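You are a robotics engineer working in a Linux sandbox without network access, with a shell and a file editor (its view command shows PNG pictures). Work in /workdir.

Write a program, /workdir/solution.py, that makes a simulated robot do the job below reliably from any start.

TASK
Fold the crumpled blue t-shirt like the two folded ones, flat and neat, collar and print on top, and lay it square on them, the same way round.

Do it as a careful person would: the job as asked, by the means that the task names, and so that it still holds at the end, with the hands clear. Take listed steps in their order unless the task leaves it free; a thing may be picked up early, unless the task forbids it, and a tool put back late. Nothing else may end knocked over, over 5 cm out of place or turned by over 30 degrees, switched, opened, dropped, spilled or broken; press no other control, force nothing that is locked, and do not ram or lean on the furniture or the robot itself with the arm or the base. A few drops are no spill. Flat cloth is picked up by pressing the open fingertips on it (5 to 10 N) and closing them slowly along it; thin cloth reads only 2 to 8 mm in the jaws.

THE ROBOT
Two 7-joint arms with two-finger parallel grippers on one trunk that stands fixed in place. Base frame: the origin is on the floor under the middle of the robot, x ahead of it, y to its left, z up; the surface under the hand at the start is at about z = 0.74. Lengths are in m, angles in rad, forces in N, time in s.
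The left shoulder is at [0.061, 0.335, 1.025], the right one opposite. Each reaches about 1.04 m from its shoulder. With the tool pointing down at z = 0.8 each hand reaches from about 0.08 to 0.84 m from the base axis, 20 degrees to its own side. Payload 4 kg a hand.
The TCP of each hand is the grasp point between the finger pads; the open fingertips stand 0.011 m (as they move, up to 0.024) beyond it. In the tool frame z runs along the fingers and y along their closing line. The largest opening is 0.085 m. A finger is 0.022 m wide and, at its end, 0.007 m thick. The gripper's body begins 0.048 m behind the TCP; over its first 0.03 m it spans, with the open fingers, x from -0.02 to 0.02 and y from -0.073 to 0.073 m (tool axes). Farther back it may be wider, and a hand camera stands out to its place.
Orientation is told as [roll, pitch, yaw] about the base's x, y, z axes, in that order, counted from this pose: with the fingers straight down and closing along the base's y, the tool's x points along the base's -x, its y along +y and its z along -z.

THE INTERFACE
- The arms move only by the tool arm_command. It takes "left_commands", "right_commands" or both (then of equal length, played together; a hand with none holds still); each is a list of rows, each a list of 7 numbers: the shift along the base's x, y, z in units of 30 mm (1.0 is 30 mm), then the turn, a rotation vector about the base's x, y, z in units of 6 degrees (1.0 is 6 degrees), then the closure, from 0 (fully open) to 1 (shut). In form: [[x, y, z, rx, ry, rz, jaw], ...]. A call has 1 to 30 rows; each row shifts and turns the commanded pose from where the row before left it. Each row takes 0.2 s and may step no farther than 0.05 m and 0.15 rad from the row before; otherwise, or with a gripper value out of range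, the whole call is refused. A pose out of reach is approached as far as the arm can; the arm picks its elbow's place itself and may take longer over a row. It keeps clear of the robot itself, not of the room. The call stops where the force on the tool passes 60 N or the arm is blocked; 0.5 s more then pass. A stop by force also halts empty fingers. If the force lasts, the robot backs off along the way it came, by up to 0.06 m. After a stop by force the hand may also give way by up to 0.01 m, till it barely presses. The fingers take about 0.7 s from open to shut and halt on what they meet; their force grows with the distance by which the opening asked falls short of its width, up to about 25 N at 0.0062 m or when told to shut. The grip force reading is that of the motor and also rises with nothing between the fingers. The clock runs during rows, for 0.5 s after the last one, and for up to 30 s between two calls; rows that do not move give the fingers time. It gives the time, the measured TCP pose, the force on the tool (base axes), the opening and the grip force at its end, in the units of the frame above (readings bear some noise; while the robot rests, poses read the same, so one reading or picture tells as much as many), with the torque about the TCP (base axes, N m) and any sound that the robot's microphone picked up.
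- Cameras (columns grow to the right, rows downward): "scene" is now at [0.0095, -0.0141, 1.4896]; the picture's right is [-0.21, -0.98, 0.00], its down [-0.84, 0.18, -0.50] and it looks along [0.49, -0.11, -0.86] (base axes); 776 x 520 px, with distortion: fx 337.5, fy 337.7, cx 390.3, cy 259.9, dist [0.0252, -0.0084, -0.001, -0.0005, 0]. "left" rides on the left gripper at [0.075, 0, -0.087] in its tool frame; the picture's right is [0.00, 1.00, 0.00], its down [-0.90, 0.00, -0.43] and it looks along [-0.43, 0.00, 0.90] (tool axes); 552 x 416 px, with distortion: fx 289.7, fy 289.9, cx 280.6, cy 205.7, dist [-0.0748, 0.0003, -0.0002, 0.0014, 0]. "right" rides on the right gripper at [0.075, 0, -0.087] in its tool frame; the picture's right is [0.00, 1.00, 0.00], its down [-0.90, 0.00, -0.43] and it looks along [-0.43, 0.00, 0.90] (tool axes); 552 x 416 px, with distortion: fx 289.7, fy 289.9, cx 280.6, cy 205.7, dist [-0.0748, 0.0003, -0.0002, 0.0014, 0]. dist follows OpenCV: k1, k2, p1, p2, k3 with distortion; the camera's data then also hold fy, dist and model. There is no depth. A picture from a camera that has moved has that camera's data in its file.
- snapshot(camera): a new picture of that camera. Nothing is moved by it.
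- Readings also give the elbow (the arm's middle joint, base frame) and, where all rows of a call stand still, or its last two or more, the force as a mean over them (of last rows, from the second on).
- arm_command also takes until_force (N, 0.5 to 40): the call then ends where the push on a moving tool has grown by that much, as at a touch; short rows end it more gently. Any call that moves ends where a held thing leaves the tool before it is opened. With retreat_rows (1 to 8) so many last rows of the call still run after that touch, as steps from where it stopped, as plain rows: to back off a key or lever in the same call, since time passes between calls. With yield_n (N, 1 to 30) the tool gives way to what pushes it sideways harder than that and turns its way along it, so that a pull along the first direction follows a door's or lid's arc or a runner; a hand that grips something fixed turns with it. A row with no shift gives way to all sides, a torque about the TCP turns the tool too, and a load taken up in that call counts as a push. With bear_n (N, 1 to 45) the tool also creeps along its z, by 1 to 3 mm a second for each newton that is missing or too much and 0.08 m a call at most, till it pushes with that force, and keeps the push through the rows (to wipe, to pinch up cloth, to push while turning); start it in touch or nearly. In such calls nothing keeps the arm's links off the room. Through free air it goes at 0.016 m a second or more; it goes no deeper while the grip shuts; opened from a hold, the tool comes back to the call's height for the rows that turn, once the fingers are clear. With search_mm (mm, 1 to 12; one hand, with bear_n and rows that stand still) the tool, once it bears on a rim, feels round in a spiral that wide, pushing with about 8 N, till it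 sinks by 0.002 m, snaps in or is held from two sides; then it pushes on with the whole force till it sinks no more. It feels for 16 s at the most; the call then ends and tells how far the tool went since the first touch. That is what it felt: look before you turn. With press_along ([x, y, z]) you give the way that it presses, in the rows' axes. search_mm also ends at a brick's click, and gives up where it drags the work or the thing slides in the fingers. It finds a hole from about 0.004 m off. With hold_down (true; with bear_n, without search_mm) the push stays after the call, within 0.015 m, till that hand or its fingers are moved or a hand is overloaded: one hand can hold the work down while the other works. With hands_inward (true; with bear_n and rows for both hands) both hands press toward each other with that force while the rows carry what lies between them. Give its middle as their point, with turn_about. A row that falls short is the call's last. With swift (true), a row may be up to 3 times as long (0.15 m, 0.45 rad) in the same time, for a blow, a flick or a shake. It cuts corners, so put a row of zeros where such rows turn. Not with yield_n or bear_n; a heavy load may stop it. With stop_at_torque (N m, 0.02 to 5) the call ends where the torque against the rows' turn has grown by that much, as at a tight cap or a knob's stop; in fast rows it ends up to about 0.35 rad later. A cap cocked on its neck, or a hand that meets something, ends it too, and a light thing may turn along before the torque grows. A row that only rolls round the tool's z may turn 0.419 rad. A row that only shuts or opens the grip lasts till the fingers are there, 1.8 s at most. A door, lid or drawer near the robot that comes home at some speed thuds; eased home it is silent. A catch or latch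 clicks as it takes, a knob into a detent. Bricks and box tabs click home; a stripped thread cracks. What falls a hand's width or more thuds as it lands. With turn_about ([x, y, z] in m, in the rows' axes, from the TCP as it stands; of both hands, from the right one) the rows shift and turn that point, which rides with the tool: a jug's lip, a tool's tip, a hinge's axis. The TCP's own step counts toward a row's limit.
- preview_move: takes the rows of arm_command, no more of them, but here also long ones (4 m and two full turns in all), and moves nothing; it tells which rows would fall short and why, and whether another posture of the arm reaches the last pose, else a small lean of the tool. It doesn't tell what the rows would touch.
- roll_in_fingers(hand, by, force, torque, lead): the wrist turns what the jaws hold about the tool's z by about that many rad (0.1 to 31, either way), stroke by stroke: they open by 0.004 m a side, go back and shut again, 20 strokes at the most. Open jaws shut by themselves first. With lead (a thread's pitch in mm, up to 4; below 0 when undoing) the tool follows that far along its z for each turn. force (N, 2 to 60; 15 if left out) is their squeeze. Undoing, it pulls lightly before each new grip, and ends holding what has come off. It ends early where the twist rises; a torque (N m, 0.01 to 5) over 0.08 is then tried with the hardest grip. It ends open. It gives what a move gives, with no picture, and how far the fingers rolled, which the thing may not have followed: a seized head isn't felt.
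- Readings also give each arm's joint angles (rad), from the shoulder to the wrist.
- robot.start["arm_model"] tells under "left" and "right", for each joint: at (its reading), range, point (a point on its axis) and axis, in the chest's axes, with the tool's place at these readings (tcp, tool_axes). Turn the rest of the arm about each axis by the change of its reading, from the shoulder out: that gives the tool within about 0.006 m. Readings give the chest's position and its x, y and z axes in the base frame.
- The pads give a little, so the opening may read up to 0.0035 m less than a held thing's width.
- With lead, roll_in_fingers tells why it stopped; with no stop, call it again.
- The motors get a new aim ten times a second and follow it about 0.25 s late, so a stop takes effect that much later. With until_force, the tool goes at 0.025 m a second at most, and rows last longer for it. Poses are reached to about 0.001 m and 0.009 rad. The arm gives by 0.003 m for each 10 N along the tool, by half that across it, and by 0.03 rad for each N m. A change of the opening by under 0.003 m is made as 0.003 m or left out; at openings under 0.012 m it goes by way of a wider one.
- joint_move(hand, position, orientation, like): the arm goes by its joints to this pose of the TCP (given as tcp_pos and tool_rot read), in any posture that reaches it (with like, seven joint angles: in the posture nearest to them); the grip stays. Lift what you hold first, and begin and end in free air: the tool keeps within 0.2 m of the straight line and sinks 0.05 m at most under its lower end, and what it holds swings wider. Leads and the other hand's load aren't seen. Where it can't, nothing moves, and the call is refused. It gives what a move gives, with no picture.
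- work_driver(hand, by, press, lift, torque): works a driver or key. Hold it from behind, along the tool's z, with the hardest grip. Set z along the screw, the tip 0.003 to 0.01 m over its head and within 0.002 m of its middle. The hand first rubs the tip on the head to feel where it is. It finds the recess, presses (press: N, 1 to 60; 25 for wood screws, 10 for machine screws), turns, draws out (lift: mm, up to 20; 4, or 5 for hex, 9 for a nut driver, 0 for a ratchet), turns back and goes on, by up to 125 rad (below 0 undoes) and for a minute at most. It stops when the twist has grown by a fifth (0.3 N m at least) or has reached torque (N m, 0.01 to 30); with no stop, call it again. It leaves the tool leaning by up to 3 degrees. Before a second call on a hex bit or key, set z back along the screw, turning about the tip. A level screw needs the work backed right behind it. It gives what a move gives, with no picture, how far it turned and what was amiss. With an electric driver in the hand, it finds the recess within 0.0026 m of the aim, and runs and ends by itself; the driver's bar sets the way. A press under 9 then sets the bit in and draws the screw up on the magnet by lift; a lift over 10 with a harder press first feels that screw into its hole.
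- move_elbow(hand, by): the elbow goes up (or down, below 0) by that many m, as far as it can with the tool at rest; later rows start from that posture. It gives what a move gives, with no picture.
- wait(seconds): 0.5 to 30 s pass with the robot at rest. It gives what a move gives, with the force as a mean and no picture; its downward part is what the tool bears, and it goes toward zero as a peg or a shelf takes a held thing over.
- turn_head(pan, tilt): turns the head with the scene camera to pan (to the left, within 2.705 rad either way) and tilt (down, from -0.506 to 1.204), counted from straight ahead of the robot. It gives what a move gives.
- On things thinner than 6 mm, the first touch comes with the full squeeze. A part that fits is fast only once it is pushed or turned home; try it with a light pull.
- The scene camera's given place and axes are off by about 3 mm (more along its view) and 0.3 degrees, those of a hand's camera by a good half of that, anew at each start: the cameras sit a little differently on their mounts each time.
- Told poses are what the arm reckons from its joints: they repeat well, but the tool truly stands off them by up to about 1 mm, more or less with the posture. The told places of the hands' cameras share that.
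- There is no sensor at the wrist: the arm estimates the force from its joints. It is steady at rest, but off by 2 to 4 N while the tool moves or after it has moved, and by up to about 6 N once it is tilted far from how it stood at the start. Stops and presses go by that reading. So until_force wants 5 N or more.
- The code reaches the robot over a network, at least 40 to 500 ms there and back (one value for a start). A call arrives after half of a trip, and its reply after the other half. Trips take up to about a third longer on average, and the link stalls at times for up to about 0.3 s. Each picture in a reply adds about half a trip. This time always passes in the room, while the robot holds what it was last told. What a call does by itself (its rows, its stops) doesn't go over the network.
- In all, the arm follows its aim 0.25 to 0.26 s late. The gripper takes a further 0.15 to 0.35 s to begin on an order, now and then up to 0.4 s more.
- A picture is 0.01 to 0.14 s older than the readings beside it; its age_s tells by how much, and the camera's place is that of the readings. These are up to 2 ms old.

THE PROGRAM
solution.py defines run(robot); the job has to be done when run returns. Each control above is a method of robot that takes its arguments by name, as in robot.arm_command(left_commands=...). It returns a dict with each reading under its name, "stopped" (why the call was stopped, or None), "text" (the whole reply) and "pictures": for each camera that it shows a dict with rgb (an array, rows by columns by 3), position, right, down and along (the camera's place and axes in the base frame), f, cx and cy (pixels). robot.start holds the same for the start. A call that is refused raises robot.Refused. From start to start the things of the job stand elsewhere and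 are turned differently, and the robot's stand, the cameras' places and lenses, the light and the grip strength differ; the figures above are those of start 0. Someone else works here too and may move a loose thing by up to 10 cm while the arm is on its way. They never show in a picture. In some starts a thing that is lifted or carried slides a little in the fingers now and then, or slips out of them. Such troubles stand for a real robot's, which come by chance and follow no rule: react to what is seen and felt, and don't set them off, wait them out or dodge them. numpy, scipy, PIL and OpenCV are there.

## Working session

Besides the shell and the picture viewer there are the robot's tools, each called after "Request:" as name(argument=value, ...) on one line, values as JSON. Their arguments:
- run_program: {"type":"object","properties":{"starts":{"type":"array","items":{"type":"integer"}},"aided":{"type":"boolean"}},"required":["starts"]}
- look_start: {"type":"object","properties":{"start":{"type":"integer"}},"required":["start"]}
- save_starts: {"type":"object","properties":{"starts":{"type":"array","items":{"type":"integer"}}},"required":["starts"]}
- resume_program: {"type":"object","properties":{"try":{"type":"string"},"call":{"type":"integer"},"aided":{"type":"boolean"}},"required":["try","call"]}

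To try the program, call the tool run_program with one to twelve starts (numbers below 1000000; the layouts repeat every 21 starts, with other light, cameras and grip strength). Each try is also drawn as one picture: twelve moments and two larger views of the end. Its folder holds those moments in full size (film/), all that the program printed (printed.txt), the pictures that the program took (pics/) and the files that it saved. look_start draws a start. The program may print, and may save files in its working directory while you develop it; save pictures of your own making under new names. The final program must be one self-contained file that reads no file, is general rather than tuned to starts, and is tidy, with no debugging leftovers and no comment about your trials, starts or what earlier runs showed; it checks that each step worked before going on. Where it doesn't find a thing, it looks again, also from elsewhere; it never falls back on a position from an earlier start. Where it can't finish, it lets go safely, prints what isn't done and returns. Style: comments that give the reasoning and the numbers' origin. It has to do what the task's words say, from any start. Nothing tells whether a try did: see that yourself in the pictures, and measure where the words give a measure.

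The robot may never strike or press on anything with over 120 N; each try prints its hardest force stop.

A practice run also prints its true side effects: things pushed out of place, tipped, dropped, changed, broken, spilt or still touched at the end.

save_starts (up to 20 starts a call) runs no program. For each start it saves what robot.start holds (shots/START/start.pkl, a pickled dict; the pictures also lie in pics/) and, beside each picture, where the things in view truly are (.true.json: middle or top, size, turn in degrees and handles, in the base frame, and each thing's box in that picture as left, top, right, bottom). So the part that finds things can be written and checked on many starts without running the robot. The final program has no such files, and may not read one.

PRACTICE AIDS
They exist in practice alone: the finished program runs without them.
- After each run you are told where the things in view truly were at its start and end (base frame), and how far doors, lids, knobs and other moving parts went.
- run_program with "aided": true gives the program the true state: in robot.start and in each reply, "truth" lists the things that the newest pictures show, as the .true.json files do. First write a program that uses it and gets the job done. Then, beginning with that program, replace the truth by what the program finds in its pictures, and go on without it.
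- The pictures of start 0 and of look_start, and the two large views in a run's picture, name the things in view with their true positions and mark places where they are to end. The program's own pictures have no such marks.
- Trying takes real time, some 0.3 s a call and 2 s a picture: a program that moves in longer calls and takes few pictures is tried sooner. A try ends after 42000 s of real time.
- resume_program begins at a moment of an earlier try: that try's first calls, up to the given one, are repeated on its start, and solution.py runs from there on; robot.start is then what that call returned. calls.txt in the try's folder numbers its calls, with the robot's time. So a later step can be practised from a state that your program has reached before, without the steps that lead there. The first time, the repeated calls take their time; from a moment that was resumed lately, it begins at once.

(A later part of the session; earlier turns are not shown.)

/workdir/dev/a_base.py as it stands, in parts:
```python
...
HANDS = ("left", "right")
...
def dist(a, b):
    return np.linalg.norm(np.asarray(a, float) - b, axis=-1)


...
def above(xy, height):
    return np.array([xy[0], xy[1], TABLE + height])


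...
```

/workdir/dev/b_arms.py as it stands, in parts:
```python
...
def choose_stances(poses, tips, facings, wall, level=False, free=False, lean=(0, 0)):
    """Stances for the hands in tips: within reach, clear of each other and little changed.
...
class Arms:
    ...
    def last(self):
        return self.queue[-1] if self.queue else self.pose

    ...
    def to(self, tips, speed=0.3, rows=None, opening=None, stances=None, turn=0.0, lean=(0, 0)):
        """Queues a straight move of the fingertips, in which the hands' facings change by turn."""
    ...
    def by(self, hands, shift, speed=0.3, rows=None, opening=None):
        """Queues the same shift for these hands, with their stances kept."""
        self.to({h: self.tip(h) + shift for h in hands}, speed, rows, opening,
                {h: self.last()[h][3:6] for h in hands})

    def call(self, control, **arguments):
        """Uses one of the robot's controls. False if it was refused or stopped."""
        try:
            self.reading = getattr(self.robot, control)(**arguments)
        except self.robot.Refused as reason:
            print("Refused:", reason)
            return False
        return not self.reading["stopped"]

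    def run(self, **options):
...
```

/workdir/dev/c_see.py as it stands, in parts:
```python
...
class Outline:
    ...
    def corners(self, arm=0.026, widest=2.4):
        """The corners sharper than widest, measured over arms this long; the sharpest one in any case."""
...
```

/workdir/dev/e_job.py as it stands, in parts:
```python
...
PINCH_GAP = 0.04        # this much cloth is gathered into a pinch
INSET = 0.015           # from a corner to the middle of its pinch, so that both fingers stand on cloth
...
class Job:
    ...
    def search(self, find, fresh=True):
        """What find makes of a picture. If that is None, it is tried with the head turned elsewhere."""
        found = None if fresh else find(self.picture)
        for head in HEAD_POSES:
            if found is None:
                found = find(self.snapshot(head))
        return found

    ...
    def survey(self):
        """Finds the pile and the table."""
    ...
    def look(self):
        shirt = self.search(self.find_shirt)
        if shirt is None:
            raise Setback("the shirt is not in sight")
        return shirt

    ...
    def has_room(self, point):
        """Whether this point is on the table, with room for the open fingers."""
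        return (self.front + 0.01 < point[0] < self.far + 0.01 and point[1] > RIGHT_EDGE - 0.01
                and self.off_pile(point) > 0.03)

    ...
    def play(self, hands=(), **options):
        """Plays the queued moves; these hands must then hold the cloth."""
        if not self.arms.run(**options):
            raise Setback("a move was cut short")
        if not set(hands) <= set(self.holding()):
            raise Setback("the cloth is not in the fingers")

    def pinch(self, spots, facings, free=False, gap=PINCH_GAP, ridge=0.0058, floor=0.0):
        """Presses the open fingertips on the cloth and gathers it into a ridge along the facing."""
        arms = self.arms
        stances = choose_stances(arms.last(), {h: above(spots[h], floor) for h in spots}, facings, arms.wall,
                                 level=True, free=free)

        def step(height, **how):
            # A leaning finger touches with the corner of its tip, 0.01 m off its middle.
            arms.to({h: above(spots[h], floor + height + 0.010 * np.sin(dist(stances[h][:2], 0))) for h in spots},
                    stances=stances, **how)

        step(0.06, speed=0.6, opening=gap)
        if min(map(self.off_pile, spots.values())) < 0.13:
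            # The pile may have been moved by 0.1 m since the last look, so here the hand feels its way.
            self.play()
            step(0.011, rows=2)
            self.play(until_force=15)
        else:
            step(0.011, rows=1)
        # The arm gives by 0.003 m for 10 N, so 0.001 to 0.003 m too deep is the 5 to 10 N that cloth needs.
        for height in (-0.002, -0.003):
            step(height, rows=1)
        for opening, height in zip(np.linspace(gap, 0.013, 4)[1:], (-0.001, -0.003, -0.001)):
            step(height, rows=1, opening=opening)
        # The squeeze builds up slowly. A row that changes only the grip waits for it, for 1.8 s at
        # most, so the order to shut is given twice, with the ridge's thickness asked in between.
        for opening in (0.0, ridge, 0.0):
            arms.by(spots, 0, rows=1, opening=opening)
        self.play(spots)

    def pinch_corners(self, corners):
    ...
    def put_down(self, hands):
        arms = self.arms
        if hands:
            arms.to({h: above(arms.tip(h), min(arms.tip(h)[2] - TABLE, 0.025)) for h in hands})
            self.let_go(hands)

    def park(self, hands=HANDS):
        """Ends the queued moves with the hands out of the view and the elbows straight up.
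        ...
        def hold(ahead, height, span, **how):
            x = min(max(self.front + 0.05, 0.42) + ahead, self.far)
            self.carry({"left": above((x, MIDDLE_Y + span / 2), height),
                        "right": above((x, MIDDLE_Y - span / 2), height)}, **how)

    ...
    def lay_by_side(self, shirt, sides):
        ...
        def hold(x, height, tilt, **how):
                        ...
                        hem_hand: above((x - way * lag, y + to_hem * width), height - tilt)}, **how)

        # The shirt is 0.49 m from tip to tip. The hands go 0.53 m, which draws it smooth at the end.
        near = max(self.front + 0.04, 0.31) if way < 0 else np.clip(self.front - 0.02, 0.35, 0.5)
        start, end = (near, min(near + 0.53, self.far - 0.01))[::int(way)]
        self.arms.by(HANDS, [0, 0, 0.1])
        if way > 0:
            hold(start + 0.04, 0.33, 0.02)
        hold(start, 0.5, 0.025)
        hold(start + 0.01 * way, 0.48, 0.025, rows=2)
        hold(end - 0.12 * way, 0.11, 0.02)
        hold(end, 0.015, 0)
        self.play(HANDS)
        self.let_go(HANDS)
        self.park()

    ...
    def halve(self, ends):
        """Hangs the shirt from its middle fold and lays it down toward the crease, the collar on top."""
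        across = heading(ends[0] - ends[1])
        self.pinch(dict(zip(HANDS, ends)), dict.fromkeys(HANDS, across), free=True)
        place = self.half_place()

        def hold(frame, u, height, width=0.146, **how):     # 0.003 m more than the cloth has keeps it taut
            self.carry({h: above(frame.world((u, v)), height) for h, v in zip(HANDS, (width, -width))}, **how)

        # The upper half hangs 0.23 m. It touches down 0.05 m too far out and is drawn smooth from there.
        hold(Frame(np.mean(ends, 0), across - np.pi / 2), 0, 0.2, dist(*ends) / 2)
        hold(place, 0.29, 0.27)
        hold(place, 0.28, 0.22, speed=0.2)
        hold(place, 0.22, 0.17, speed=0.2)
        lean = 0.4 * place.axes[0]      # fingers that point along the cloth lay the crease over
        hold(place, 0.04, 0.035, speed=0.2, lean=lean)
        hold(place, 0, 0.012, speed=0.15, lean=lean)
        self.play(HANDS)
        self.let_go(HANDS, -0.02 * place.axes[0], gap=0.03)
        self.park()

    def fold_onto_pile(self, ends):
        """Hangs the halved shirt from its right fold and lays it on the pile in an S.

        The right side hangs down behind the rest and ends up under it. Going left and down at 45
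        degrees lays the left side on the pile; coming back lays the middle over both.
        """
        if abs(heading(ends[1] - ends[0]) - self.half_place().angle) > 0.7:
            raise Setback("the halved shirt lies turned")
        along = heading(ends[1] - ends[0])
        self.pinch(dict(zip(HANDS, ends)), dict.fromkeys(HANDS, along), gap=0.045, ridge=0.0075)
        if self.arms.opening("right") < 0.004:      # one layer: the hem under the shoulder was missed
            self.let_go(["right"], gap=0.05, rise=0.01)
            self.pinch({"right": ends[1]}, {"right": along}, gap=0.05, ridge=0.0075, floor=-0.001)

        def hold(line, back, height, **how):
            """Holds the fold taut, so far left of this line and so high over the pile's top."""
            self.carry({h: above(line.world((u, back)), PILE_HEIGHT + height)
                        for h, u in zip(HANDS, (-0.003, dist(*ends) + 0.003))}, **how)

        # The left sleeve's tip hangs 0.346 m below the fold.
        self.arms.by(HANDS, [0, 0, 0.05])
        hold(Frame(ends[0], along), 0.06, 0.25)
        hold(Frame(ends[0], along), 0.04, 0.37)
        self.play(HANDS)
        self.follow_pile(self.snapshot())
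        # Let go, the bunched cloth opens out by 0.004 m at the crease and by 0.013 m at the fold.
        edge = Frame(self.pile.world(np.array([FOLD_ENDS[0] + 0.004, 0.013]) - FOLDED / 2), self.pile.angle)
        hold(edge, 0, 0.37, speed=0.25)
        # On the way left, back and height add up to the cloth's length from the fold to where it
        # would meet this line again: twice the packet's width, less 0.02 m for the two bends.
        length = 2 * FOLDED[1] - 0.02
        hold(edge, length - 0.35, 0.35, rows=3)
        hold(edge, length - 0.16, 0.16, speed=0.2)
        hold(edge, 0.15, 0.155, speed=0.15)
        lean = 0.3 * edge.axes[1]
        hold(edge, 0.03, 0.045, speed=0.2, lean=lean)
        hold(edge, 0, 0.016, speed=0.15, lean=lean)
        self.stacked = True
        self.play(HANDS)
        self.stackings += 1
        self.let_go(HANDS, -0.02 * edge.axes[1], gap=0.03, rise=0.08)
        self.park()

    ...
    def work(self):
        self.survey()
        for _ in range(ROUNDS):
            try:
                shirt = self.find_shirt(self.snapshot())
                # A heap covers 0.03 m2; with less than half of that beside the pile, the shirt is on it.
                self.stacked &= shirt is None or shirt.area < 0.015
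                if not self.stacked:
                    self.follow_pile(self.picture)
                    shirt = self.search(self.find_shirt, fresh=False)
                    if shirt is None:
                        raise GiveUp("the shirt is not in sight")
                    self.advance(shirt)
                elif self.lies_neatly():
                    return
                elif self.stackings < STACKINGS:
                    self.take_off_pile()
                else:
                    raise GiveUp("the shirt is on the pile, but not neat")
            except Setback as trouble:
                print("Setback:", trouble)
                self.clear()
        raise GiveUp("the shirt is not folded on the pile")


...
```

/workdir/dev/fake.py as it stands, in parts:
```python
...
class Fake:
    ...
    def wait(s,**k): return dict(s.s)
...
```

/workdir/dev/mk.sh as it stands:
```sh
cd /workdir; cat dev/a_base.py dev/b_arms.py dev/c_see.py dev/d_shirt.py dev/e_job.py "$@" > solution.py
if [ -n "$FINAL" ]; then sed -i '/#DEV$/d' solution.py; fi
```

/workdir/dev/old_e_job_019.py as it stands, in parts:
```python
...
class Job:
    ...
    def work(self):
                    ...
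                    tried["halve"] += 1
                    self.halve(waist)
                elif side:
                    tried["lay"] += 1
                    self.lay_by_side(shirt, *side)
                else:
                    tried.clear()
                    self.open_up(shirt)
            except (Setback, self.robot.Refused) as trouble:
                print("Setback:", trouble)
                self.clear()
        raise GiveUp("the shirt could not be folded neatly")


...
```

```bash
cd /workdir; cat > dev/t41.py <<'E'
import re,glob
rows=[]
for f in sorted(glob.glob('runs/02[0-9]_*/printed.txt')):
    L=open(f).read().split('\n')
    for i,l in enumerate(L):
        m=re.match(r'#(\d+) \[(\d+)s t=([\d.]+|None)\] arm_command call<play<pinch (\d+)',l)
        if m and int(m.group(4))>=8:
            hs=[]
            j=i+1
            while L[j].startswith('     l ') or L[j].startswith('     r '):
                mm=re.search(r'F \[(.*?)\] o ([\d.]+) ([\d.]+)',L[j]); hs.append((L[j].strip()[0],float(mm.group(1).split(',')[2]),float(mm.group(2)),float(mm.group(3)))); j+=1
            while j<len(L) and not re.match(r'#\d+ .*arm_command',L[j]): j+=1
            nx={}; tag=L[j][:200] if j<len(L) else ''
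            k=j+1
            while k<len(L) and (L[k].startswith('     l ') or L[k].startswith('     r ')):
                mm=re.search(r'o ([\d.]+) ([\d.]+)',L[k]); nx[L[k].strip()[0]]=(float(mm.group(1)),float(mm.group(2))); k+=1
            for h in hs: rows.append((h[3],h[2],h[1],nx.get(h[0]),f.split('/')[1],m.group(1),h[0],re.sub(r'.*arm_command ','',tag)[:70]))
rows.sort(key=lambda r:r[0]); print(len(rows))
for r in rows[:45]: print(r)
import numpy as np
print(np.percentile([r[0] for r in rows],[5,10,25,50,75,90]))
print('lost:')
for r in rows:
    if r[3] and r[3][0]<0.0008: print(r)
E
python3 dev/t41.py
```

```text
512
(0.0, 0.0447, -0.1, (0.04, 0.0), '021_start4', '66', 'l', 'call<park<clear 25 ')
(0.0, 0.04, 0.7, (0.04, 0.0), '021_start4', '211', 'l', 'call<park<clear 26 ')
(0.0, 0.04, -0.1, (0.04, 0.1), '023_start3', '128', 'r', 'call<park<clear 29 ')
(0.0, 0.04, 1.2, (0.04, 0.1), '023_start3', '132', 'r', 'call<park<clear 27 ')
(0.1, 0.0455, -0.4, (0.04, 0.1), '021_start4', '66', 'r', 'call<park<clear 25 ')
(0.1, 0.0405, 0.7, (0.04, 0.0), '023_start3', '128', 'l', 'call<park<clear 29 ')
(0.1, 0.04, 0.9, (0.04, 0.0), '023_start3', '132', 'l', 'call<park<clear 27 ')
(0.1, 0.04, 0.5, (0.04, 0.0), '023_start3', '136', 'l', 'call<park<clear 27 ')
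(0.1, 0.04, 2.1, (0.04, 0.1), '023_start3', '136', 'r', 'call<park<clear 27 ')
(2.4, 0.0065, 9.1, (0.0041, 19.6), '023_start3', '60', 'l', 'call<play<stretch_and_lay 7 ')
(3.3, 0.0059, 11.5, (0.0051, 2.8), '023_start3', '26', 'r', 'call<play<stretch_and_lay 13 ')
(3.6, 0.0067, 12.2, (0.0036, 25.8), '023_start10', '102', 'l', 'call<play<take_off_pile 2 ')
(3.7, 0.0057, 12.2, (0.0036, 25.8), '023_start10', '42', 'l', 'call<play<stretch_and_lay 7 ')
(3.9, 0.0059, 4.8, (0.0035, 19.7), '023_start3', '143', 'l', 'call<play<stretch_and_lay 7 ')
(3.9, 0.0066, 10.1, (0.0, 16.1), '029_start0', '12', 'r', 'call 2 stopped in row 2 (right hand): the held thing left the tool; th')
(4.1, 0.0053, 10.9, (0.0, 29.5), '028_start420010', '12', 'r', 'call<play<take_ends 16 stopped in row 5 (right hand): the held thing l')
(4.1, 0.0081, 10.7, (0.0048, 34.6), '028_start420010', '37', 'r', 'call<play<fold_onto_pile 9 ')
(4.2, 0.0084, 6.7, (0.0041, 28.6), '021_start4', '27', 'r', 'call<play<fold_onto_pile 9 ')
(4.4, 0.0076, 7.6, (0.0072, 2.7), '028_start1055', '35', 'r', 'call<play<fold_onto_pile 9 ')
(4.6, 0.0056, 8.8, (0.0024, 31.9), '025_start15', '12', 'r', 'call<play<take_ends 16 ')
(5.1, 0.0072, 6.2, (0.0046, 33.4), '027_start34', '103', 'l', 'call<play<fold_onto_pile 9 ')
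(5.2, 0.0067, 11.3, (0.0024, 29.5), '028_start4218', '13', 'r', 'call<play<take_ends 16 ')
(5.5, 0.0065, 10.6, (0.0035, 19.6), '023_start3', '100', 'l', 'call<play<take_off_pile 2 ')
(5.8, 0.0077, 5.4, (0.0073, 4.8), '023_start7', '29', 'l', 'call<play<fold_onto_pile 9 ')
(11.3, 0.0065, 6.4, (0.0059, 11.1), '023_start3', '86', 'l', 'call<play<fold_onto_pile 9 ')
(11.3, 0.0076, 14.0, (0.0067, 10.0), '023_start3', '86', 'r', 'call<play<fold_onto_pile 9 ')
(12.9, 0.0067, 7.7, (0.0063, 12.1), '023_start10', '127', 'r', 'call<play<fold_onto_pile 9 ')
(12.9, 0.004, 5.2, (0.004, 12.5), '028_start63004', '61', 'r', 'call<play<lay_by_side 8 ')
(14.3, 0.0066, 13.0, (0.0066, 13.8), '027_start21', '33', 'r', 'call<play<fold_onto_pile 9 ')
(18.1, 0.0108, 18.4, (0.0092, 15.9), '023_start3', '105', 'r', 'call<play<take_ends 16 ')
(18.2, 0.0066, 7.5, (0.0066, 17.8), '028_start21001', '74', 'r', 'call<play<fold_onto_pile 9 ')
(18.3, 0.006, 10.6, (0.006, 18.3), '025_start14', '32', 'r', 'call<play<fold_onto_pile 9 ')
(19.1, 0.0063, 11.6, (0.0061, 16.8), '023_start10', '89', 'r', 'call<play<fold_onto_pile 9 ')
(19.2, 0.007, 9.2, (0.007, 18.7), '027_start44', '32', 'r', 'call<play<fold_onto_pile 9 ')
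(19.3, 0.0041, 7.4, (0.0041, 19.4), '023_start3', '13', 'l', 'call<play<stretch_and_lay 7 ')
(19.3, 0.0043, 4.6, (0.0041, 20.0), '023_start3', '74', 'r', 'call<play<lay_by_side 30 ')
(19.3, 0.0035, 2.8, (0.0035, 19.5), '023_start3', '115', 'l', 'call<play<stretch_and_lay 13 ')
(19.4, 0.0065, 13.2, (0.0065, 18.4), '021_start1', '29', 'r', 'call<play<fold_onto_pile 9 ')
(19.5, 0.0041, 3.3, (0.0032, 19.1), '023_start3', '50', 'r', 'call<play<halve 30 ')
(19.7, 0.0024, 2.1, (0.0024, 19.8), '023_start3', '26', 'l', 'call<play<stretch_and_lay 13 ')
(19.7, 0.0035, 7.8, (0.0035, 19.4), '023_start3', '33', 'r', 'call<play<take_ends 16 ')
(19.7, 0.0032, 2.6, (0.0032, 19.6), '023_start3', '67', 'l', 'call<play<stretch_and_lay 12 ')
(19.7, 0.0032, 4.0, (0.0032, 19.9), '023_start3', '108', 'l', 'call<play<stretch_and_lay 8 ')
(19.7, 0.0066, 9.1, (0.0066, 18.5), '025_start17', '34', 'r', 'call<play<fold_onto_pile 9 ')
(19.8, 0.0024, 8.3, (0.0024, 20.0), '023_start3', '10', 'r', 'call<play<take_ends 16 ')
[12.18 19.8  27.7  33.35 36.7  42.7 ]
lost:
(3.9, 0.0066, 10.1, (0.0, 16.1), '029_start0', '12', 'r', 'call 2 stopped in row 2 (right hand): the held thing left the tool; th')
(4.1, 0.0053, 10.9, (0.0, 29.5), '028_start420010', '12', 'r', 'call<play<take_ends 16 stopped in row 5 (right hand): the held thing l')
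```

```bash
cd /workdir; for f in dev/old_e_job_007.py dev/old_e_job_009.py dev/old_e_job_012.py dev/old_e_job_016.py; do echo == $f; awk '/def pinch\(/,/def pinch_corners|def span|def hold|def let_go/' $f | head -40; done; grep -h -A2 "pinch" runs/00[4-9]*/printed.txt | grep -o " o [0-9.]* [0-9.]*" | head -80 | tr '\n' ' '
```

```text
== dev/old_e_job_007.py
    def pinch(self, spots, facings, gap=PINCH_GAP, depth=0.002):
        arms = self.arms
        stances = choose_stances(arms.last(), {h: above(spots[h], 0) for h in spots}, facings, level=True)

        def step(height, **how):
            arms.to({h: above(spots[h], height + 0.010 * np.sin(dist(stances[h][:2], 0))) for h in spots},
                    stances=stances, **how)

        step(0.06, speed=0.6, opening=gap)
        step(0.011, rows=1)
        step(-depth, rows=1)
        step(-depth - 0.001, rows=1)
        for k, opening in enumerate(np.linspace(gap, 0.013, 4)[1:]):
            step(-depth + 0.001 * (-1) ** k, rows=1, opening=opening)
        arms.by(spots, 0, rows=1, opening=0.0)
        arms.by(spots, 0, rows=1)
        self.play(spots)

    def pinch_corners(self, corners):
== dev/old_e_job_009.py
    def pinch(self, spots, facings, weight=0.8, drift=(0, 0), gap=PINCH_GAP, depth=0.002):
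        arms = self.arms
        stances = choose_stances(arms.last(), {h: above(spots[h], 0) for h in spots}, facings, level=weight)

        def step(height, part=0.0, **how):
            arms.to({h: above(spots[h] + part * np.asarray(drift), height + 0.010 * np.sin(dist(stances[h][:2], 0)))
                     for h in spots}, stances=stances, **how)

        step(0.06, speed=0.6, opening=gap)
        step(0.011, rows=1)
        step(-depth, rows=1)
        step(-depth - 0.001, rows=1)
        for k, opening in enumerate(np.linspace(gap, 0.013, 4)[1:]):
            step(-depth + 0.001 * (-1) ** k, k / 3, rows=1, opening=opening)
        step(-depth, 1, rows=1, opening=0.0)
        arms.by(spots, 0, rows=1)
        self.play(spots)

    def pinch_corners(self, corners):
== dev/old_e_job_012.py
    def pinch(self, spots, facings, weight=0.8, drift=(0, 0), gap=PINCH_GAP, depth=0.002):
        arms = self.arms
        stances = choose_stances(arms.last(), {h: above(spots[h], 0) for h in spots}, facings, level=weight)

        def step(height, part=0.0, **how):
            arms.to({h: above(spots[h] + part * np.asarray(drift), height + 0.010 * np.sin(dist(stances[h][:2], 0)))
                     for h in spots}, stances=stances, **how)

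        step(0.06, speed=0.6, opening=gap)
        step(0.011, rows=1)
        step(-depth, rows=1)
        step(-depth - 0.001, rows=1)
        for k, opening in enumerate(np.linspace(gap, 0.013, 4)[1:]):
            step(-depth + 0.001 * (-1) ** k, k / 3, rows=1, opening=opening)
        for opening in (0.0045, 0.0045, 0.0):
            arms.by(spots, 0, rows=1, opening=opening)
        self.play(spots)

    def pinch_corners(self, corners):
== dev/old_e_job_016.py
    def pinch(self, spots, facings, free=False, gap=PINCH_GAP, ridge=0.0058, floor=0.0):
        arms = self.arms
        stances = choose_stances(arms.last(), {h: above(spots[h], floor) for h in spots}, facings, arms.wall, True, free)

        def step(height, **how):
            arms.to({h: above(spots[h], floor + height + 0.010 * np.sin(dist(stances[h][:2], 0))) for h in spots},
                    stances=stances, **how)

        step(0.06, speed=0.6, opening=gap)
        for height in (0.011, -0.002, -0.003):
            step(height, rows=1)
        for opening, height in zip(np.linspace(gap, 0.013, 4)[1:], (-0.001, -0.003, -0.001)):
            step(height, rows=1, opening=opening)
        for opening in (0.0, ridge, 0.0):
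            arms.by(spots, 0, rows=1, opening=opening)
        self.play(spots)

    def pinch_corners(self, corners):
 o 0.085 0.0  o 0.0031 5.6  o 0.0035 25.1  o 0.0027 5.0  o 0.0031 24.7  o 0.0031 24.7  o 0.0851 0.0  o 0.0019 8.8  o 0.0027 5.8  o 0.0019 8.7  o 0.0027 4.8  o 0.003 8.4  o 0.0853 0.0  o 0.0032 4.3  o 0.004 25.5  o 0.0027 3.5  o 0.0036 25.9  o 0.004 6.8  o 0.0852 0.1  o 0.0028 9.9  o 0.0028 34.9  o 0.0028 9.0  o 0.0028 35.3  o 0.0036 34.7  o 0.0853 0.1  o 0.0031 9.3  o 0.0031 6.8  o 0.0028 7.6  o 0.0031 7.0  o 0.0025 7.1  o 0.0853 0.1  o 0.0027 3.3  o 0.0041 20.0  o 0.0019 2.8  o 0.0041 19.3  o 0.0035 19.5  o 0.0853 0.1  o 0.0029 4.3  o 0.0035 32.0  o 0.0023 3.6  o 0.0032 32.2  o 0.0032 32.1  o 0.0851 0.0  o 0.0029 7.1  o 0.0029 6.6  o 0.0021 5.2  o 0.0029 5.2  o 0.0036 27.8  o 0.0851 0.0  o 0.0021 7.8  o 0.0039 12.2  o 0.0021 7.7  o 0.0851 0.0  o 0.0028 8.9  o 0.0028 4.0  o 0.0024 8.1  o 0.0853 0.1  o 0.0031 6.0  o 0.0037 8.3  o 0.0028 4.9  o 0.0028 7.6  o 0.0403 0.0  o 0.0851 0.1  o 0.0032 9.5  o 0.0032 16.6  o 0.0029 8.7  o 0.0023 43.7  o 0.0023 6.7  o 0.0023 7.2  o 0.0046 11.5  o 0.0028 11.9  o 0.0028 8.7  o 0.0037 4.3  o 0.004 10.7  o 0.0 0.8  o 0.0029 14.4  o 0.0035 6.8  o 0.0032 4.4  o 0.0032 7.6  o 0.0035 31.8 
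```

```bash
cd /workdir; cat > dev/y_long.py <<'E'


def run(robot):
    job = Job(robot); job.survey(); arms = job.arms
    plans = [[[0], [0], [0], [0.004, 0]], [[0], [0.004], [0], [0.004, 0]], [[0], [0.0058], [0], [0.004, 0]], [[0, 0.0058, 0], [0.004, 0]], [[0], [0.004, 0], [0.004, 0]]]
    for k in range(3):
        shirt = job.look()
        cs = sorted(shirt.corners(widest=3), key=lambda c: c.angle + 5 * (not job.has_room(c.point)))
        tip = cs[k % len(cs)]
        spots = {"right": tip.point + INSET * tip.inward}; gap = PINCH_GAP
        stances = choose_stances(arms.last(), {h: above(spots[h], 0) for h in spots}, {"right": 0.0}, arms.wall, level=True, free=True)
        def step(height, **how):
            arms.to({h: above(spots[h], height + 0.010 * np.sin(dist(stances[h][:2], 0))) for h in spots}, stances=stances, **how)
        step(0.06, speed=0.6, opening=gap); step(0.011, rows=1)
        for height in (-0.002, -0.003): step(height, rows=1)
        for opening, height in zip(np.linspace(gap, 0.013, 4)[1:], (-0.001, -0.003, -0.001)): step(height, rows=1, opening=opening)
        plan = plans[(START * 3 + k) % len(plans)]
        print("PLAN", plan)
        if k == 1: arms.run()
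        for orders in plan:
            for o in orders: arms.by(spots, 0, rows=1, opening=o)
            print("orders", orders); arms.run()
        arms.by(spots, [0, 0, 0.05]); arms.run()
        job.put_down(["right"]); job.park(["right"])
E
sh dev/mk.sh dev/y_long.py dev/z_debug.py
```

```text
(no output)
```

Request:
run_program(starts=[0,1,2,3], aided=true)

```text
start 0: the program ran to its end; ended at 87 s after 32 calls; force stops 0; side effects: none; picture: runs/030_start0/film.png
truly, at the start (base frame, m): blue t-shirt middle [0.405, -0.12, 0.765], its own corners (two of the hem, then the upper outer ends) [[0.338, -0.109, 0.742], [0.399, -0.144, 0.767], [0.397, -0.037, 0.741], [0.37, -0.192, 0.741]], the middle of its top edge [0.487, -0.061, 0.741], 21% lying open; folded blue t-shirt middle [0.44, 0.208, 0.771], turned -90.0 degrees; folded blue t-shirt middle [0.439, 0.199, 0.75], turned -92.0 degrees
truly, at the end (base frame, m): blue t-shirt middle [0.399, -0.138, 0.762], its own corners (two of the hem, then the upper outer ends) [[0.327, -0.144, 0.741], [0.396, -0.166, 0.764], [0.39, -0.05, 0.741], [0.376, -0.217, 0.741]], the middle of its top edge [0.489, -0.072, 0.741], 21% lying open; folded blue t-shirt middle [0.44, 0.208, 0.771], turned -90.0 degrees; folded blue t-shirt middle [0.439, 0.199, 0.75], turned -92.0 degrees

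start 1: the program ran to its end; ended at 78 s after 29 calls; force stops 0; side effects: none; picture: runs/030_start1/film.png
truly, at the start (base frame, m): blue t-shirt middle [0.452, -0.089, 0.765], its own corners (two of the hem, then the upper outer ends) [[0.386, -0.1, 0.742], [0.454, -0.114, 0.767], [0.418, -0.012, 0.741], [0.442, -0.168, 0.741]], the middle of its top edge [0.512, -0.007, 0.741], 21% lying open; folded blue t-shirt middle [0.529, 0.222, 0.771], turned -100.0 degrees; folded blue t-shirt middle [0.525, 0.21, 0.75], turned -103.0 degrees
truly, at the end (base frame, m): blue t-shirt middle [0.451, -0.079, 0.762], its own corners (two of the hem, then the upper outer ends) [[0.383, -0.088, 0.741], [0.452, -0.102, 0.764], [0.423, -0.002, 0.741], [0.44, -0.165, 0.741]], the middle of its top edge [0.55, -0.021, 0.742], 22% lying open; folded blue t-shirt middle [0.529, 0.222, 0.771], turned -100.0 degrees; folded blue t-shirt middle [0.525, 0.21, 0.75], turned -103.0 degrees

start 2: the program ran to its end; ended at 65 s after 30 calls; force stops 0; side effects: none; picture: runs/030_start2/film.png
truly, at the start (base frame, m): blue t-shirt middle [0.54, -0.086, 0.765], its own corners (two of the hem, then the upper outer ends) [[0.478, -0.059, 0.742], [0.529, -0.108, 0.767], [0.552, -0.003, 0.741], [0.489, -0.147, 0.741]], the middle of its top edge [0.634, -0.048, 0.741], 20% lying open; folded blue t-shirt middle [0.528, 0.2, 0.771], turned -93.0 degrees; folded blue t-shirt middle [0.526, 0.188, 0.75], turned -96.0 degrees
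truly, at the end (base frame, m): blue t-shirt middle [0.534, -0.093, 0.762], its own corners (two of the hem, then the upper outer ends) [[0.473, -0.064, 0.742], [0.524, -0.114, 0.764], [0.55, -0.007, 0.741], [0.486, -0.162, 0.741]], the middle of its top edge [0.637, -0.059, 0.742], 22% lying open; folded blue t-shirt middle [0.528, 0.2, 0.771], turned -93.0 degrees; folded blue t-shirt middle [0.526, 0.188, 0.75], turned -96.0 degrees

start 3: the program ran to its end; ended at 64 s after 31 calls; force stops 0; side effects: none; picture: runs/030_start3/film.png
truly, at the start (base frame, m): blue t-shirt middle [0.5, -0.101, 0.765], its own corners (two of the hem, then the upper outer ends) [[0.438, -0.127, 0.742], [0.508, -0.124, 0.767], [0.449, -0.035, 0.741], [0.509, -0.18, 0.741]], the middle of its top edge [0.538, -0.007, 0.741], 20% lying open; folded blue t-shirt middle [0.495, 0.255, 0.771], turned -86.0 degrees; folded blue t-shirt middle [0.497, 0.249, 0.75], turned -88.0 degrees
truly, at the end (base frame, m): blue t-shirt middle [0.498, -0.105, 0.76], its own corners (two of the hem, then the upper outer ends) [[0.435, -0.141, 0.741], [0.508, -0.129, 0.759], [0.45, -0.039, 0.741], [0.507, -0.186, 0.741]], the middle of its top edge [0.551, -0.008, 0.742], 22% lying open; folded blue t-shirt middle [0.495, 0.255, 0.771], turned -86.0 degrees; folded blue t-shirt middle [0.497, 0.249, 0.75], turned -88.0 degrees
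```

```bash
cd /workdir; for s in 0 1 2 3; do echo == $s; sed -n '/PLAN/,$p' runs/030_start$s/printed.txt | grep -v '^ *$' | grep -v "^     T\|snapshot" | sed -e 's/face.*F \[/F [/' -e 's/elb.*//' -e 's/arm_command//' -e 's/r \[[^]]*\]//' | tr '\n' ' ' | sed -e 's/PLAN/\nPLAN/g' -e 's/orders/\n  orders/g' | tr -s ' ' | cut -c1-230; echo; done
```

```text
== 0

PLAN [[0], [0], [0], [0.004, 0]] 
 orders [0] #12 [314s t=35.5] call 11 F [1.8, 0.7, 8.3] o 0.0059 2.7 
 orders [0] #13 [345s t=36.6] call 1 F [1.8, 0.7, 8.4] o 0.0059 2.7 
 orders [0] #14 [371s t=37.7] call 1 F [1.7, 0.6, 8.4] o 0.0059 2.7 
 orders [0.004, 0] #15 [442s t=40.2] call 2 F [0.2, 1.8, 1.2] o 0.0023 24.5 #16 [469s t=41.3] call 1 F [1.9, 2.1, 0.6] o 0.0023 24.9 #17 [508s t=45.2] call<park 8 F [3.1, -0.4, 0.6] o 0.0406 0.0 
PLAN [[0], [0.004], [0], [0.004, 0]] #19 [603s t=50.0] call 10 F [2.1, 0.5, 12.8] o 0.0215 11.1 
 orders [0] #20 [642s t=51.1] call 1 F [1.4, -4.8, 23.7] o 0.0047 11.0 
 orders [0.004] #21 [750s t=54.2] call 1 F [2.7, 2.1, 4.7] o 0.0043 20.6 
 orders [0] #22 [783s t=55.3] call 1 F [3.2, 2.0, 5.5] o 0.0043 21.0 
 orders [0.004, 0] #23 [835s t=56.9] call 2 F [3.7, 2.7, 5.5] o 0.0043 24.8 #24 [887s t=58.7] call 1 F [2.1, 0.3, 1.3] o 0.0043 24.6 #25 [940s t=62.7] call<park 8 F [0.1, 2.2, 1.5] o 0.0406 0.2 
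PLAN [[0], [0.0058], [0], [0.004, 0]] 
 orders [0] #27 [1081s t=71.4] call 11 F [0.7, 4.4, 19.3] o 0.0059 13.5 
 orders [0.0058] #28 [1135s t=74.5] call 1 F [0.9, -0.9, 3.6] o 0.0062 3.5 
 orders [0] #29 [1286s t=80.4] call 1 F [1.0, -0.9, 3.5] o 0.0062 3.0 
 orders [0.004, 0] #30 [1323s t=82.0] call 2 F [3.3, -0.8, 2.8] o 0.0043 25.2 #31 [1345s t=83.2] call 1 F [2.3, 0.9, 1.6] o 0.0043 24.8 #32 [1382s t=86.7] call<park 8 F [-0.6, 2.6, 0.6] o 0.0406 0.2 

== 1

PLAN [[0, 0.0058, 0], [0.004, 0]] 
 orders [0, 0.0058, 0] #12 [447s t=41.4] call 14 F [1.1, -0.1, 10.5] o 0.0053 6.4 
 orders [0.004, 0] #13 [511s t=44.0] call 2 F [1.1, 1.1, 2.9] o 0.0023 43.7 #14 [540s t=45.0] call 1 F [-0.3, 0.6, 2.2] o 0.0023 44.7 #15 [579s t=48.1] call<park 8 F [1.6, -0.7, 2.2] o 0.0403 0.3 
PLAN [[0], [0.004, 0], [0.004, 0]] #17 [624s t=51.6] call 11 F [0.6, -3.3, 19.4] o 0.0148 6.7 
 orders [0] #18 [678s t=53.1] call 1 F [-0.8, -0.1, 19.2] o 0.0061 36.0 
 orders [0.004, 0] #19 [775s t=55.7] call 2 F [1.0, -0.5, 4.9] o 0.0061 35.0 
 orders [0.004, 0] #20 [809s t=56.8] call 2 F [0.9, -0.5, 4.9] o 0.0061 35.3 #21 [839s t=57.9] call 1 F [0.6, 0.8, 1.4] o 0.0061 35.3 #22 [899s t=61.0] call<park 9 F [2.3, 1.6, 1.5] o 0.0399 0.1 
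PLAN [[0], [0], [0], [0.004, 0]] 
 orders [0] #24 [1016s t=69.1] call 11 F [0.7, 1.5, 9.1] o 0.0023 6.2 
 orders [0] #25 [1031s t=70.0] call 1 F [0.7, 1.5, 9.1] o 0.0023 6.5 
 orders [0] #26 [1044s t=70.9] call 1 F [0.7, 1.5, 9.1] o 0.0023 5.9 
 orders [0.004, 0] #27 [1082s t=73.5] call 2 F [1.4, -0.5, 3.5] o 0.0015 43.6 #28 [1094s t=74.4] call 1 F [1.1, 0.8, 1.4] o 0.0015 43.8 #29 [1129s t=78.1] call<park 8 F [0.6, 1.4, 1.8] o 0.0403 0.1 

== 2

PLAN [[0], [0.004], [0], [0.004, 0]] 
 orders [0] #12 [128s t=28.8] call 11 F [-0.1, -1.9, 5.2] o 0.0025 31.0 
 orders [0.004] #13 [214s t=30.6] call 1 F [-0.3, -0.3, 2.3] o 0.0043 0.6 
 orders [0] #14 [297s t=31.7] call 1 F [0.1, -1.0, 1.3] o 0.0025 23.7 
 orders [0.004, 0] #15 [336s t=33.2] call 2 F [0.3, -1.2, 2.1] o 0.0025 31.0 #16 [360s t=34.3] call 1 F [1.3, -1.7, -1.7] o 0.0025 30.9 #17 [395s t=37.9] call<park 8 F [1.7, -1.7, 0.7] o 0.0403 0.1 
PLAN [[0], [0.0058], [0], [0.004, 0]] #19 [426s t=40.8] call 10 F [1.6, 1.4, 5.4] o 0.0127 0.3 
 orders [0] #20 [460s t=42.3] call 1 F [0.3, 0.8, 5.3] o 0.0 24.7 
 orders [0.0058] #21 [521s t=45.4] call 1 F [0.9, 0.7, 1.5] o 0.0059 0.3 
 orders [0] #22 [555s t=46.7] call 1 F [0.8, 0.7, 1.6] o 0.0 18.7 
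 orders [0.004, 0] #23 [587s t=48.5] call 2 F [0.8, 0.5, 1.8] o 0.0 25.2 #24 [601s t=49.4] call 1 F [2.1, -0.6, 1.0] o 0.0 24.8 #25 [609s t=53.0] call<park 8 F [0.4, -1.5, 0.9] o 0.04 0.0 
PLAN [[0, 0.0058, 0], [0.004, 0]] 
 orders [0, 0.0058, 0] #27 [754s t=58.4] call 13 F [1.4, -0.6, 17.7] o 0.0043 30.7 
 orders [0.004, 0] #28 [853s t=61.3] call 2 F [1.0, -0.3, 1.6] o 0.0043 30.8 #29 [898s t=62.9] call 1 F [1.8, 0.0, -0.7] o 0.004 31.0 #30 [940s t=65.4] call<park 7 F [1.3, 0.6, 1.1] o 0.0403 0.0 

== 3

PLAN [[0], [0.004, 0], [0.004, 0]] 
 orders [0] #12 [115s t=28.7] call 12 F [0.1, 1.1, 8.7] o 0.0024 19.2 
 orders [0.004, 0] #13 [189s t=31.1] call 2 F [0.9, 0.3, 1.4] o 0.0024 19.7 
 orders [0.004, 0] #14 [299s t=32.6] call 2 F [1.0, -0.2, 2.4] o 0.0024 19.9 #15 [317s t=33.3] call 1 F [0.0, -0.8, -0.6] o 0.0024 19.7 #16 [358s t=36.3] call<park 8 F [-0.5, -0.8, 0.9] o 0.0405 0.0 
PLAN [[0], [0], [0], [0.004, 0]] #18 [431s t=40.3] call 11 F [0.2, -2.5, 16.0] o 0.0151 6.1 
 orders [0] #19 [460s t=41.3] call 1 F [-0.7, -0.1, 16.9] o 0.0065 16.4 
 orders [0] #20 [483s t=42.0] call 1 F [-0.4, -0.1, 17.1] o 0.0065 16.9 
 orders [0] #21 [507s t=42.8] call 1 F [-0.5, 0.0, 17.0] o 0.0065 16.8 
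 orders [0.004, 0] #22 [603s t=45.7] call 2 F [0.5, 0.2, 2.9] o 0.0051 19.9 #23 [625s t=46.5] call 1 F [1.2, 0.7, 0.7] o 0.0051 19.9 #24 [676s t=50.3] call<park 9 F [0.0, -0.5, 0.2] o 0.0405 0.1 
PLAN [[0], [0.004], [0], [0.004, 0]] 
 orders [0] #26 [792s t=54.9] call 11 F [0.7, 0.5, 16.7] o 0.0051 13.8 
 orders [0.004] #27 [880s t=57.5] call 1 F [2.3, -1.8, 2.2] o 0.0057 3.9 
 orders [0] #28 [910s t=58.5] call 1 F [2.0, -0.8, 1.6] o 0.0041 19.9 
 orders [0.004, 0] #29 [948s t=59.7] call 2 F [2.2, -0.8, 2.1] o 0.0041 20.1 #30 [982s t=61.3] call 1 F [1.0, 0.1, -0.7] o 0.0041 19.6 #31 [1013s t=64.4] call<park 7 F [1.1, -0.4, 0.1] o 0.04 0.0 
```

```bash
cd /workdir; for f in a_base b_arms c_see d_shirt e_job; do cp dev/$f.py dev/old_${f}_030.py; done
python3 - <<'E'
import re
def sub(path, old, new):
    s=open(path).read(); assert s.count(old)==1, (path, old, s.count(old)); open(path,'w').write(s.replace(old,new))
B,E_='dev/b_arms.py','dev/e_job.py'
sub(B,'''            print("Refused:", reason)
            return False
''','''            print("Refused:", reason)
            self.reading = self.robot.wait(seconds=0.5)     # a call that is broken off may have moved the arms
            return False
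''')
sub(E_,'gap=PINCH_GAP, ridge=0.0058, floor=0.0):','gap=PINCH_GAP, floor=0.0):')
sub(E_,'''        # The squeeze builds up slowly. A row that changes only the grip waits for it, for 1.8 s at
        # most, so the order to shut is given twice, with the ridge's thickness asked in between.
        for opening in (0.0, ridge, 0.0):
            arms.by(spots, 0, rows=1, opening=opening)
        self.play(spots)
''','''        arms.by(spots, 0, rows=1, opening=0.0)
        self.play(spots)
        # Fingers that rub on the table may halt before they squeeze with their 20 N or more. They go
        # on at a new order, which has to differ from the last one by over 0.003 m.
        for _ in range(2):
            slack = [h for h in spots if arms.reading[h + "_grasp_force"] < 18]
            if slack:
                for opening in (0.004, 0.0):
                    arms.by(slack, 0, rows=1, opening=opening)
                self.play(spots)
''')
sub(E_,'gap=0.045, ridge=0.0075)','gap=0.045)')
sub(E_,'gap=0.05, ridge=0.0075, floor=-0.001)','gap=0.05, floor=-0.001)')
sub(E_,'''        hold(start, 0.5, 0.025)
''','''        hold(start, 0.5, 0.025)
        self.play(HANDS)
''')
sub(E_,'''        hold(place, 0.29, 0.27)
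''','''        hold(place, 0.29, 0.27)
        self.play(HANDS)
''')
sub(E_,'''        hold(edge, 0, 0.37, speed=0.25)
''','''        hold(edge, 0, 0.37, speed=0.25)
        self.play(HANDS)
''')
sub(E_,'except Setback as trouble:','except (Setback, self.robot.Refused) as trouble:')
E
grep -n "ridge" dev/e_job.py; cat dev/fake2.py | head -60; cat dev/y_top.py
```

```text
138:        """Presses the open fingertips on the cloth and gathers it into a ridge along the facing."""
"""Kinematic check of the folding steps on synthetic geometry."""
src=open('dev/fake.py').read().split('import solution')[0]; exec(src)
import solution as S, json, io, contextlib, types
np.set_printoptions(suppress=True,precision=2,linewidth=200)
FR={k:f for f,ks in {.19:(0,1,10,11,15,18),.246:(9,12),.29:(2,3,6,7,8,13,14,17),.39:(4,16,19),.496:(5,)}.items() for k in ks}
def seg(p,q,n=6): return p+np.linspace(0,1,n)[:,None]*(q-p)
class F2(Fake):
    def arm_command(s,**kw):
        n=max(len(kw.get(h+'_commands',[])) for h in S.HANDS); clear=9; W=set()
        for i in range(n):
            b=io.StringIO()
            with contextlib.redirect_stdout(b): r=Fake.arm_command(s,**{k:(v[i:i+1] if k.endswith('commands') else v) for k,v in kw.items()})
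            for l in b.getvalue().split('\n'):
                if l.strip(): W.add(re.sub(r' row \d+','',l.strip()[5:]))
            B=[]
            for h in S.HANDS:
                x,Rm,_,pts=s.arm[h].fk(s.arm[h].q); z=Rm[:,2]; tip=x+S.TIP*z
                B.append(np.vstack([tip-S.HAND_BALLS[:,:1]*z+S.HAND_BALLS[:,1:2]*Rm[:,0],pts[5]+np.array([.33,.67,1])[:,None]*(pts[3]-pts[5]),pts[3]+np.array([.25,.5])[:,None]*(pts[1]-pts[3])]))
            clear=min(clear,(S.cdist(*B)-S.BALL_RADII[:,None]-S.BALL_RADII).min())
        fr=sys._getframe(1); names=[]
        while fr: names.append(fr.f_code.co_name); fr=fr.f_back
        if W or clear<0.02 or os.environ.get('A'): print('   ',[n for n in names if n not in('run','play','<module>')][:2],'clear',round(clear,3),sorted(W)[-3:])
        return r
import re
for k in map(int,sys.argv[1:]):
  for side in (-1,1):
    f=F2(k,[f'shots/{k}/pics/000_scene.png']); job=S.Job(f); job.front=FR[k]; job.arms.wall=job.front+0.7; job.far=min(job.arms.wall-0.07,0.98)
    with contextlib.redirect_stdout(io.StringIO()):
        for h in ('right','left'): job.arms.swing_to(h,S.PARK[h],S.PARK_STANCE,S.PARK_JOINTS[h])
    job.pile=S.find_pile(job.snapshot()); job.follow_pile=lambda p:None; print(k,'side',side,'pile',job.pile.origin,round(np.degrees(job.pile.angle)))
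    near=max(job.front+0.04,0.31)
    job.pinch_corners=lambda c: job.pinch({h:x.point for h,x in c.items()},dict.fromkeys(S.HANDS,0.),free=True)
    job.view=types.SimpleNamespace(blue=np.zeros((99,99),bool)); sh=types.SimpleNamespace(mask=np.ones((99,99),bool),centre=np.array([near+0.35,-0.2]))
    C=lambda p: S.Corner(np.array(p),None,0,0)
    job.lay_by_side(sh,[(1,C((near+0.15,-0.21-side*0.14)),C((near+0.17,-0.21+side*0.16)))])
    frame=S.Frame((near+0.2,-0.21-side*0.2),side*1.33)
    job.halve(list(frame.world([(0.2,0.141),(0.2,-0.141)])))
    if side==1: continue
    half=job.half_place(); print('   half',half.origin)
    job.fold_onto_pile(list(half.world([(0.014,-0.1),(0.176,-0.11)])))
    job.robot.snapshot=lambda camera:dict(pictures={camera:None}); job.pat_flat(); job.peek(); job.take_off_pile(); print('   elbows',getattr(f,'elbows',0),'t',f.s['time_s'])

_neat = Job.lies_neatly
def neat(self):
    ok = _neat(self); self.snapshot(); return ok
Job.lies_neatly = neat
```

```bash
cd /workdir; python3 - <<'E'
def sub(path, old, new):
    s=open(path).read(); assert s.count(old)==1, (path, old, s.count(old)); open(path,'w').write(s.replace(old,new))
E_='dev/e_job.py'
sub(E_,'''        self.stacked = True
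        self.play(HANDS)
        self.stackings += 1''','''        self.play(HANDS)
        self.stackings += 1''')
sub(E_,'''        hold(edge, 0, 0.37, speed=0.25)
        self.play(HANDS)
''','''        hold(edge, 0, 0.37, speed=0.25)
        self.stacked = True
        self.play(HANDS)
''')
E
sh dev/mk.sh; cat dev/fake.py | head -70
```

```text
"""Dry run: a kinematic stand-in that replays saved pictures, to catch coding errors. usage: fake.py start pic1 pic2 ..."""
import sys,pickle,glob,numpy as np,copy; sys.path.insert(0,'dev'); sys.path.insert(0,'.')
from u import loadpic
from scipy.spatial.transform import Rotation as R
from kin import Arm,DOWN
import os
P,K=1,0
class Refused(Exception): pass
class Fake:
    Refused=Refused
    def __init__(s,k,pics):
        s.start=pickle.load(open(f'shots/{k}/start.pkl','rb')); s.s={a:b for a,b in s.start.items() if a!='pictures'}; s.s['text']=''; s.s['stopped']=None; s.pics=pics
        s.arm={h:Arm(s.start['arm_model'][h]) for h in ('left','right')}
    def arm_command(s,**kw):
        for h in ('left','right'):
            rows=kw.get(h+'_commands')
            if rows is None: continue
            assert 1<=len(rows)<=30
            a=s.arm[h]; half=np.diff(a.rng)[:,0]/2; mid=a.rng.mean(1); log=[]
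            for r in rows:
                lim=3 if kw.get('swift') else 1
                assert np.linalg.norm(r[:3])*0.03<=0.05*lim and np.linalg.norm(r[3:6])*np.radians(6)<=0.15*lim,r
                for _ in range(2):
                    s.s[h+'_tcp_pos']=np.array(s.s[h+'_tcp_pos'])+np.array(r[:3])*0.015
                    rr=R.from_rotvec(np.array(r[3:6])*np.radians(3))*R.from_euler('xyz',s.s[h+'_tool_rot']); s.s[h+'_tool_rot']=rr.as_euler('xyz')
                    a.q=a.solve(a.q,s.s[h+'_tcp_pos'],rr.as_matrix()@DOWN,k=K,ref=lambda q:-np.sign(q-mid)*np.abs((q-mid)/half)**P/half*9,n=4)
                    x,_,_,pts=a.fk(a.q); log.append((pts[3,1],abs(a.q[1]),np.linalg.norm(x-s.s[h+'_tcp_pos']),np.max((np.abs(a.q-mid)/half)[[0,1,2,4,5,6]]),pts[3,0]))
                s.s[h+'_elbow']=pts[3]; s.s[h+'_joint angles']=list(a.q)
                if os.environ.get('V')==h: print('        ',np.round(a.q,2),'w',np.round(pts[5],2),'e',np.round(pts[3],2))
                s.s[h+'_opening']=max(0.004,0.085*(1-r[6]))
            n=len(rows); log=np.array(log); w=[]
            if h=='left' and log[:,0].max()>0.33: w.append(f'elbow y {log[:,0].max():.2f}')
            if log[:,1].min()<0.2: w.append(f'j2 {log[:,1].min():.2f}')
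            if log[:,2].max()>0.004: w.append(f'short {log[:,2].max():.3f} row {log[:,2].argmax()//2}')
            if log[:,3].max()>0.85: w.append(f'limit {log[:,3].max():.2f}')
            if log[:,4].min()<0.08: w.append(f'elbow x {log[:,4].min():.2f}')
            if w: print('     WARN',h,*w)
        s.s['time_s']=round(s.s['time_s']+0.2*n+1,1)
        return dict(s.s)
    def joint_move(s,hand,position,orientation,like=None):
        s.s[hand+'_tcp_pos']=np.array(position); s.s[hand+'_tool_rot']=orientation; a=s.arm[hand]; a.q=a.solve(np.array(like,float),np.array(position),R.from_euler('xyz',orientation).as_matrix()@DOWN,n=40); print('q',a.q); return dict(s.s)
    def turn_head(s,**k): return dict(s.s)
    def move_elbow(s,hand,by):
        a=s.arm[hand]; Rm=R.from_euler('xyz',s.s[hand+'_tool_rot']).as_matrix()@DOWN; p=np.array(s.s[hand+'_tcp_pos']); s.elbows=getattr(s,'elbows',0)+1
        def pose(q): x,r,_,pts=a.fk(q); return x,r,pts[3,2]
        for _ in range(40):
            x0,r0,z0=pose(a.q); J=[]; g=[]
            for i in range(7):
                x,r,z=pose(a.q+1e-5*np.eye(7)[i]); J.append(np.r_[x-x0,R.from_matrix(r@r0.T).as_rotvec()]/1e-5); g.append((z-z0)/1e-5)
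            n=np.linalg.svd(np.array(J).T)[2][-1]; d=n@g
            if abs(d)<0.025: break
            a.q=a.solve(a.q+0.04*n*np.sign(d),p,Rm,k=0,n=3)
        s.s[hand+'_elbow']=a.fk(a.q)[3][3]; s.s[hand+'_joint angles']=list(a.q); s.s['time_s']+=1.5
        return dict(s.s)
    def wait(s,**k): return dict(s.s)
    def snapshot(s,camera):
        f=s.pics.pop(0) if len(s.pics)>1 else s.pics[0]
        return dict(s.s,pictures={camera:loadpic(f[:-4])})
import solution
solution.run(Fake(int(sys.argv[1]),sys.argv[2:]))
```

```bash
cd /workdir; sed -i "s/s.s\[h+'_opening'\]=max(0.004,0.085\*(1-r\[6\]))/s.s[h+'_opening']=max(0.004,0.085*(1-r[6])); s.s[h+'_grasp_force']=5 if len(rows)>2 else 25/" dev/fake.py; python3 dev/fake2.py 0 5 2>&1 | tail -30 | cut -c1-200; python3 dev/fake.py 17 $(ls runs/025_start17/pics/*.png | grep -v /000_) 2>&1 | grep -v "^q " | head -24 | cut -c1-180; sh dev/mk.sh dev/y_top.py dev/z_debug.py
```

```text
0 side -1 pile [0.44 0.21] 0
side lay -1.0 ink 9801 span 0.3006659275674582
q [-0.15  0.45 -0.01  1.34 -0.05  1.    0.17]
   half [ 0.45 -0.05]
    ['call', 'fold_onto_pile'] clear 0.048 ['left limit 0.94', 'right limit 0.85', 'right limit 0.86']
    ['call', 'fold_onto_pile'] clear 0.05 ['left limit 0.91', 'left limit 0.92', 'left limit 0.93']
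q [ 0.4   0.54 -0.    1.13  0.15  1.15 -0.45]
q [-0.15  0.45 -0.01  1.34 -0.05  1.    0.17]
    ['call', 'park'] clear 0.244 ['left j2 0.18', 'left j2 0.19', 'left limit 0.89']
    ['call', 'park'] clear 0.109 ['left limit 0.86', 'left limit 0.88']
q [ 0.4   0.54 -0.    1.13  0.15  1.15 -0.45]
   elbows 0 t 326.4
0 side 1 pile [0.44 0.21] 0
side lay -1.0 ink 9801 span 0.30066592756745814
    ['call', 'park'] clear 0.117 ['right limit 0.87', 'right limit 0.88']
q [ 0.4   0.54 -0.    1.13  0.15  1.15 -0.45]
q [-0.15  0.45 -0.01  1.34 -0.05  1.    0.17]
5 side -1 pile [0.68 0.25] 7
side lay -1.0 ink 9801 span 0.30067125762003943
q [-0.15  0.45 -0.01  1.34 -0.05  1.    0.17]
   half [ 0.61 -0.04]
q [ 0.4   0.54 -0.    1.13  0.15  1.15 -0.45]
   elbows 1 t 324.3
5 side 1 pile [0.68 0.25] 7
side lay -1.0 ink 9801 span 0.3006753236530411
q [ 0.4   0.54 -0.    1.13  0.15  1.15 -0.45]
  0.16576535]
 -0.44618757]
pile [0.52142916 0.2299695 ] 22.423892017421146 front 0.28799999999999915 close (array([0.52619136, 0.23053141]), np.float64(23.452119552617837))
pile now (array([0.52651938, 0.22974868]), np.float64(22.02192188793066))
     WARN right limit 0.87
     WARN right limit 0.92
     WARN left limit 0.88
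     WARN right limit 0.92
span 0.525
     WARN left limit 0.86
     WARN right limit 0.89
  0.16576535]
pile now (array([0.52658107, 0.22959508]), np.float64(21.742965442869686))
side lay -1.0 ink 1235 span 0.2972451583813369
pile now (array([0.52654127, 0.22969442]), np.float64(21.923306877205025))
waist [[0.6765150993974034, -0.1396160587718499], [0.3933118269778296, -0.20147355551540566]] -77.7 seen [ 0.28988005  0.139988    0.00339601  0.00192608  0.07727335 -0.00450662
 -0.02253565] error 1.3
pile now (array([0.52652896, 0.22972497]), np.float64(21.978816021920085))
half [ 0.43335608 -0.0493024 ] -36.3 seen [ 0.0895337   0.00403759  0.23062841 -0.00610819 -0.00799588  0.09092853
  0.1619729   0.1604798 ] error 1.7 area 0.0754
     WARN right limit 0.87
pile now (array([0.52639364, 0.23005525]), np.float64(22.580311872855884))
     WARN right limit 0.86
     WARN left limit 0.86
```

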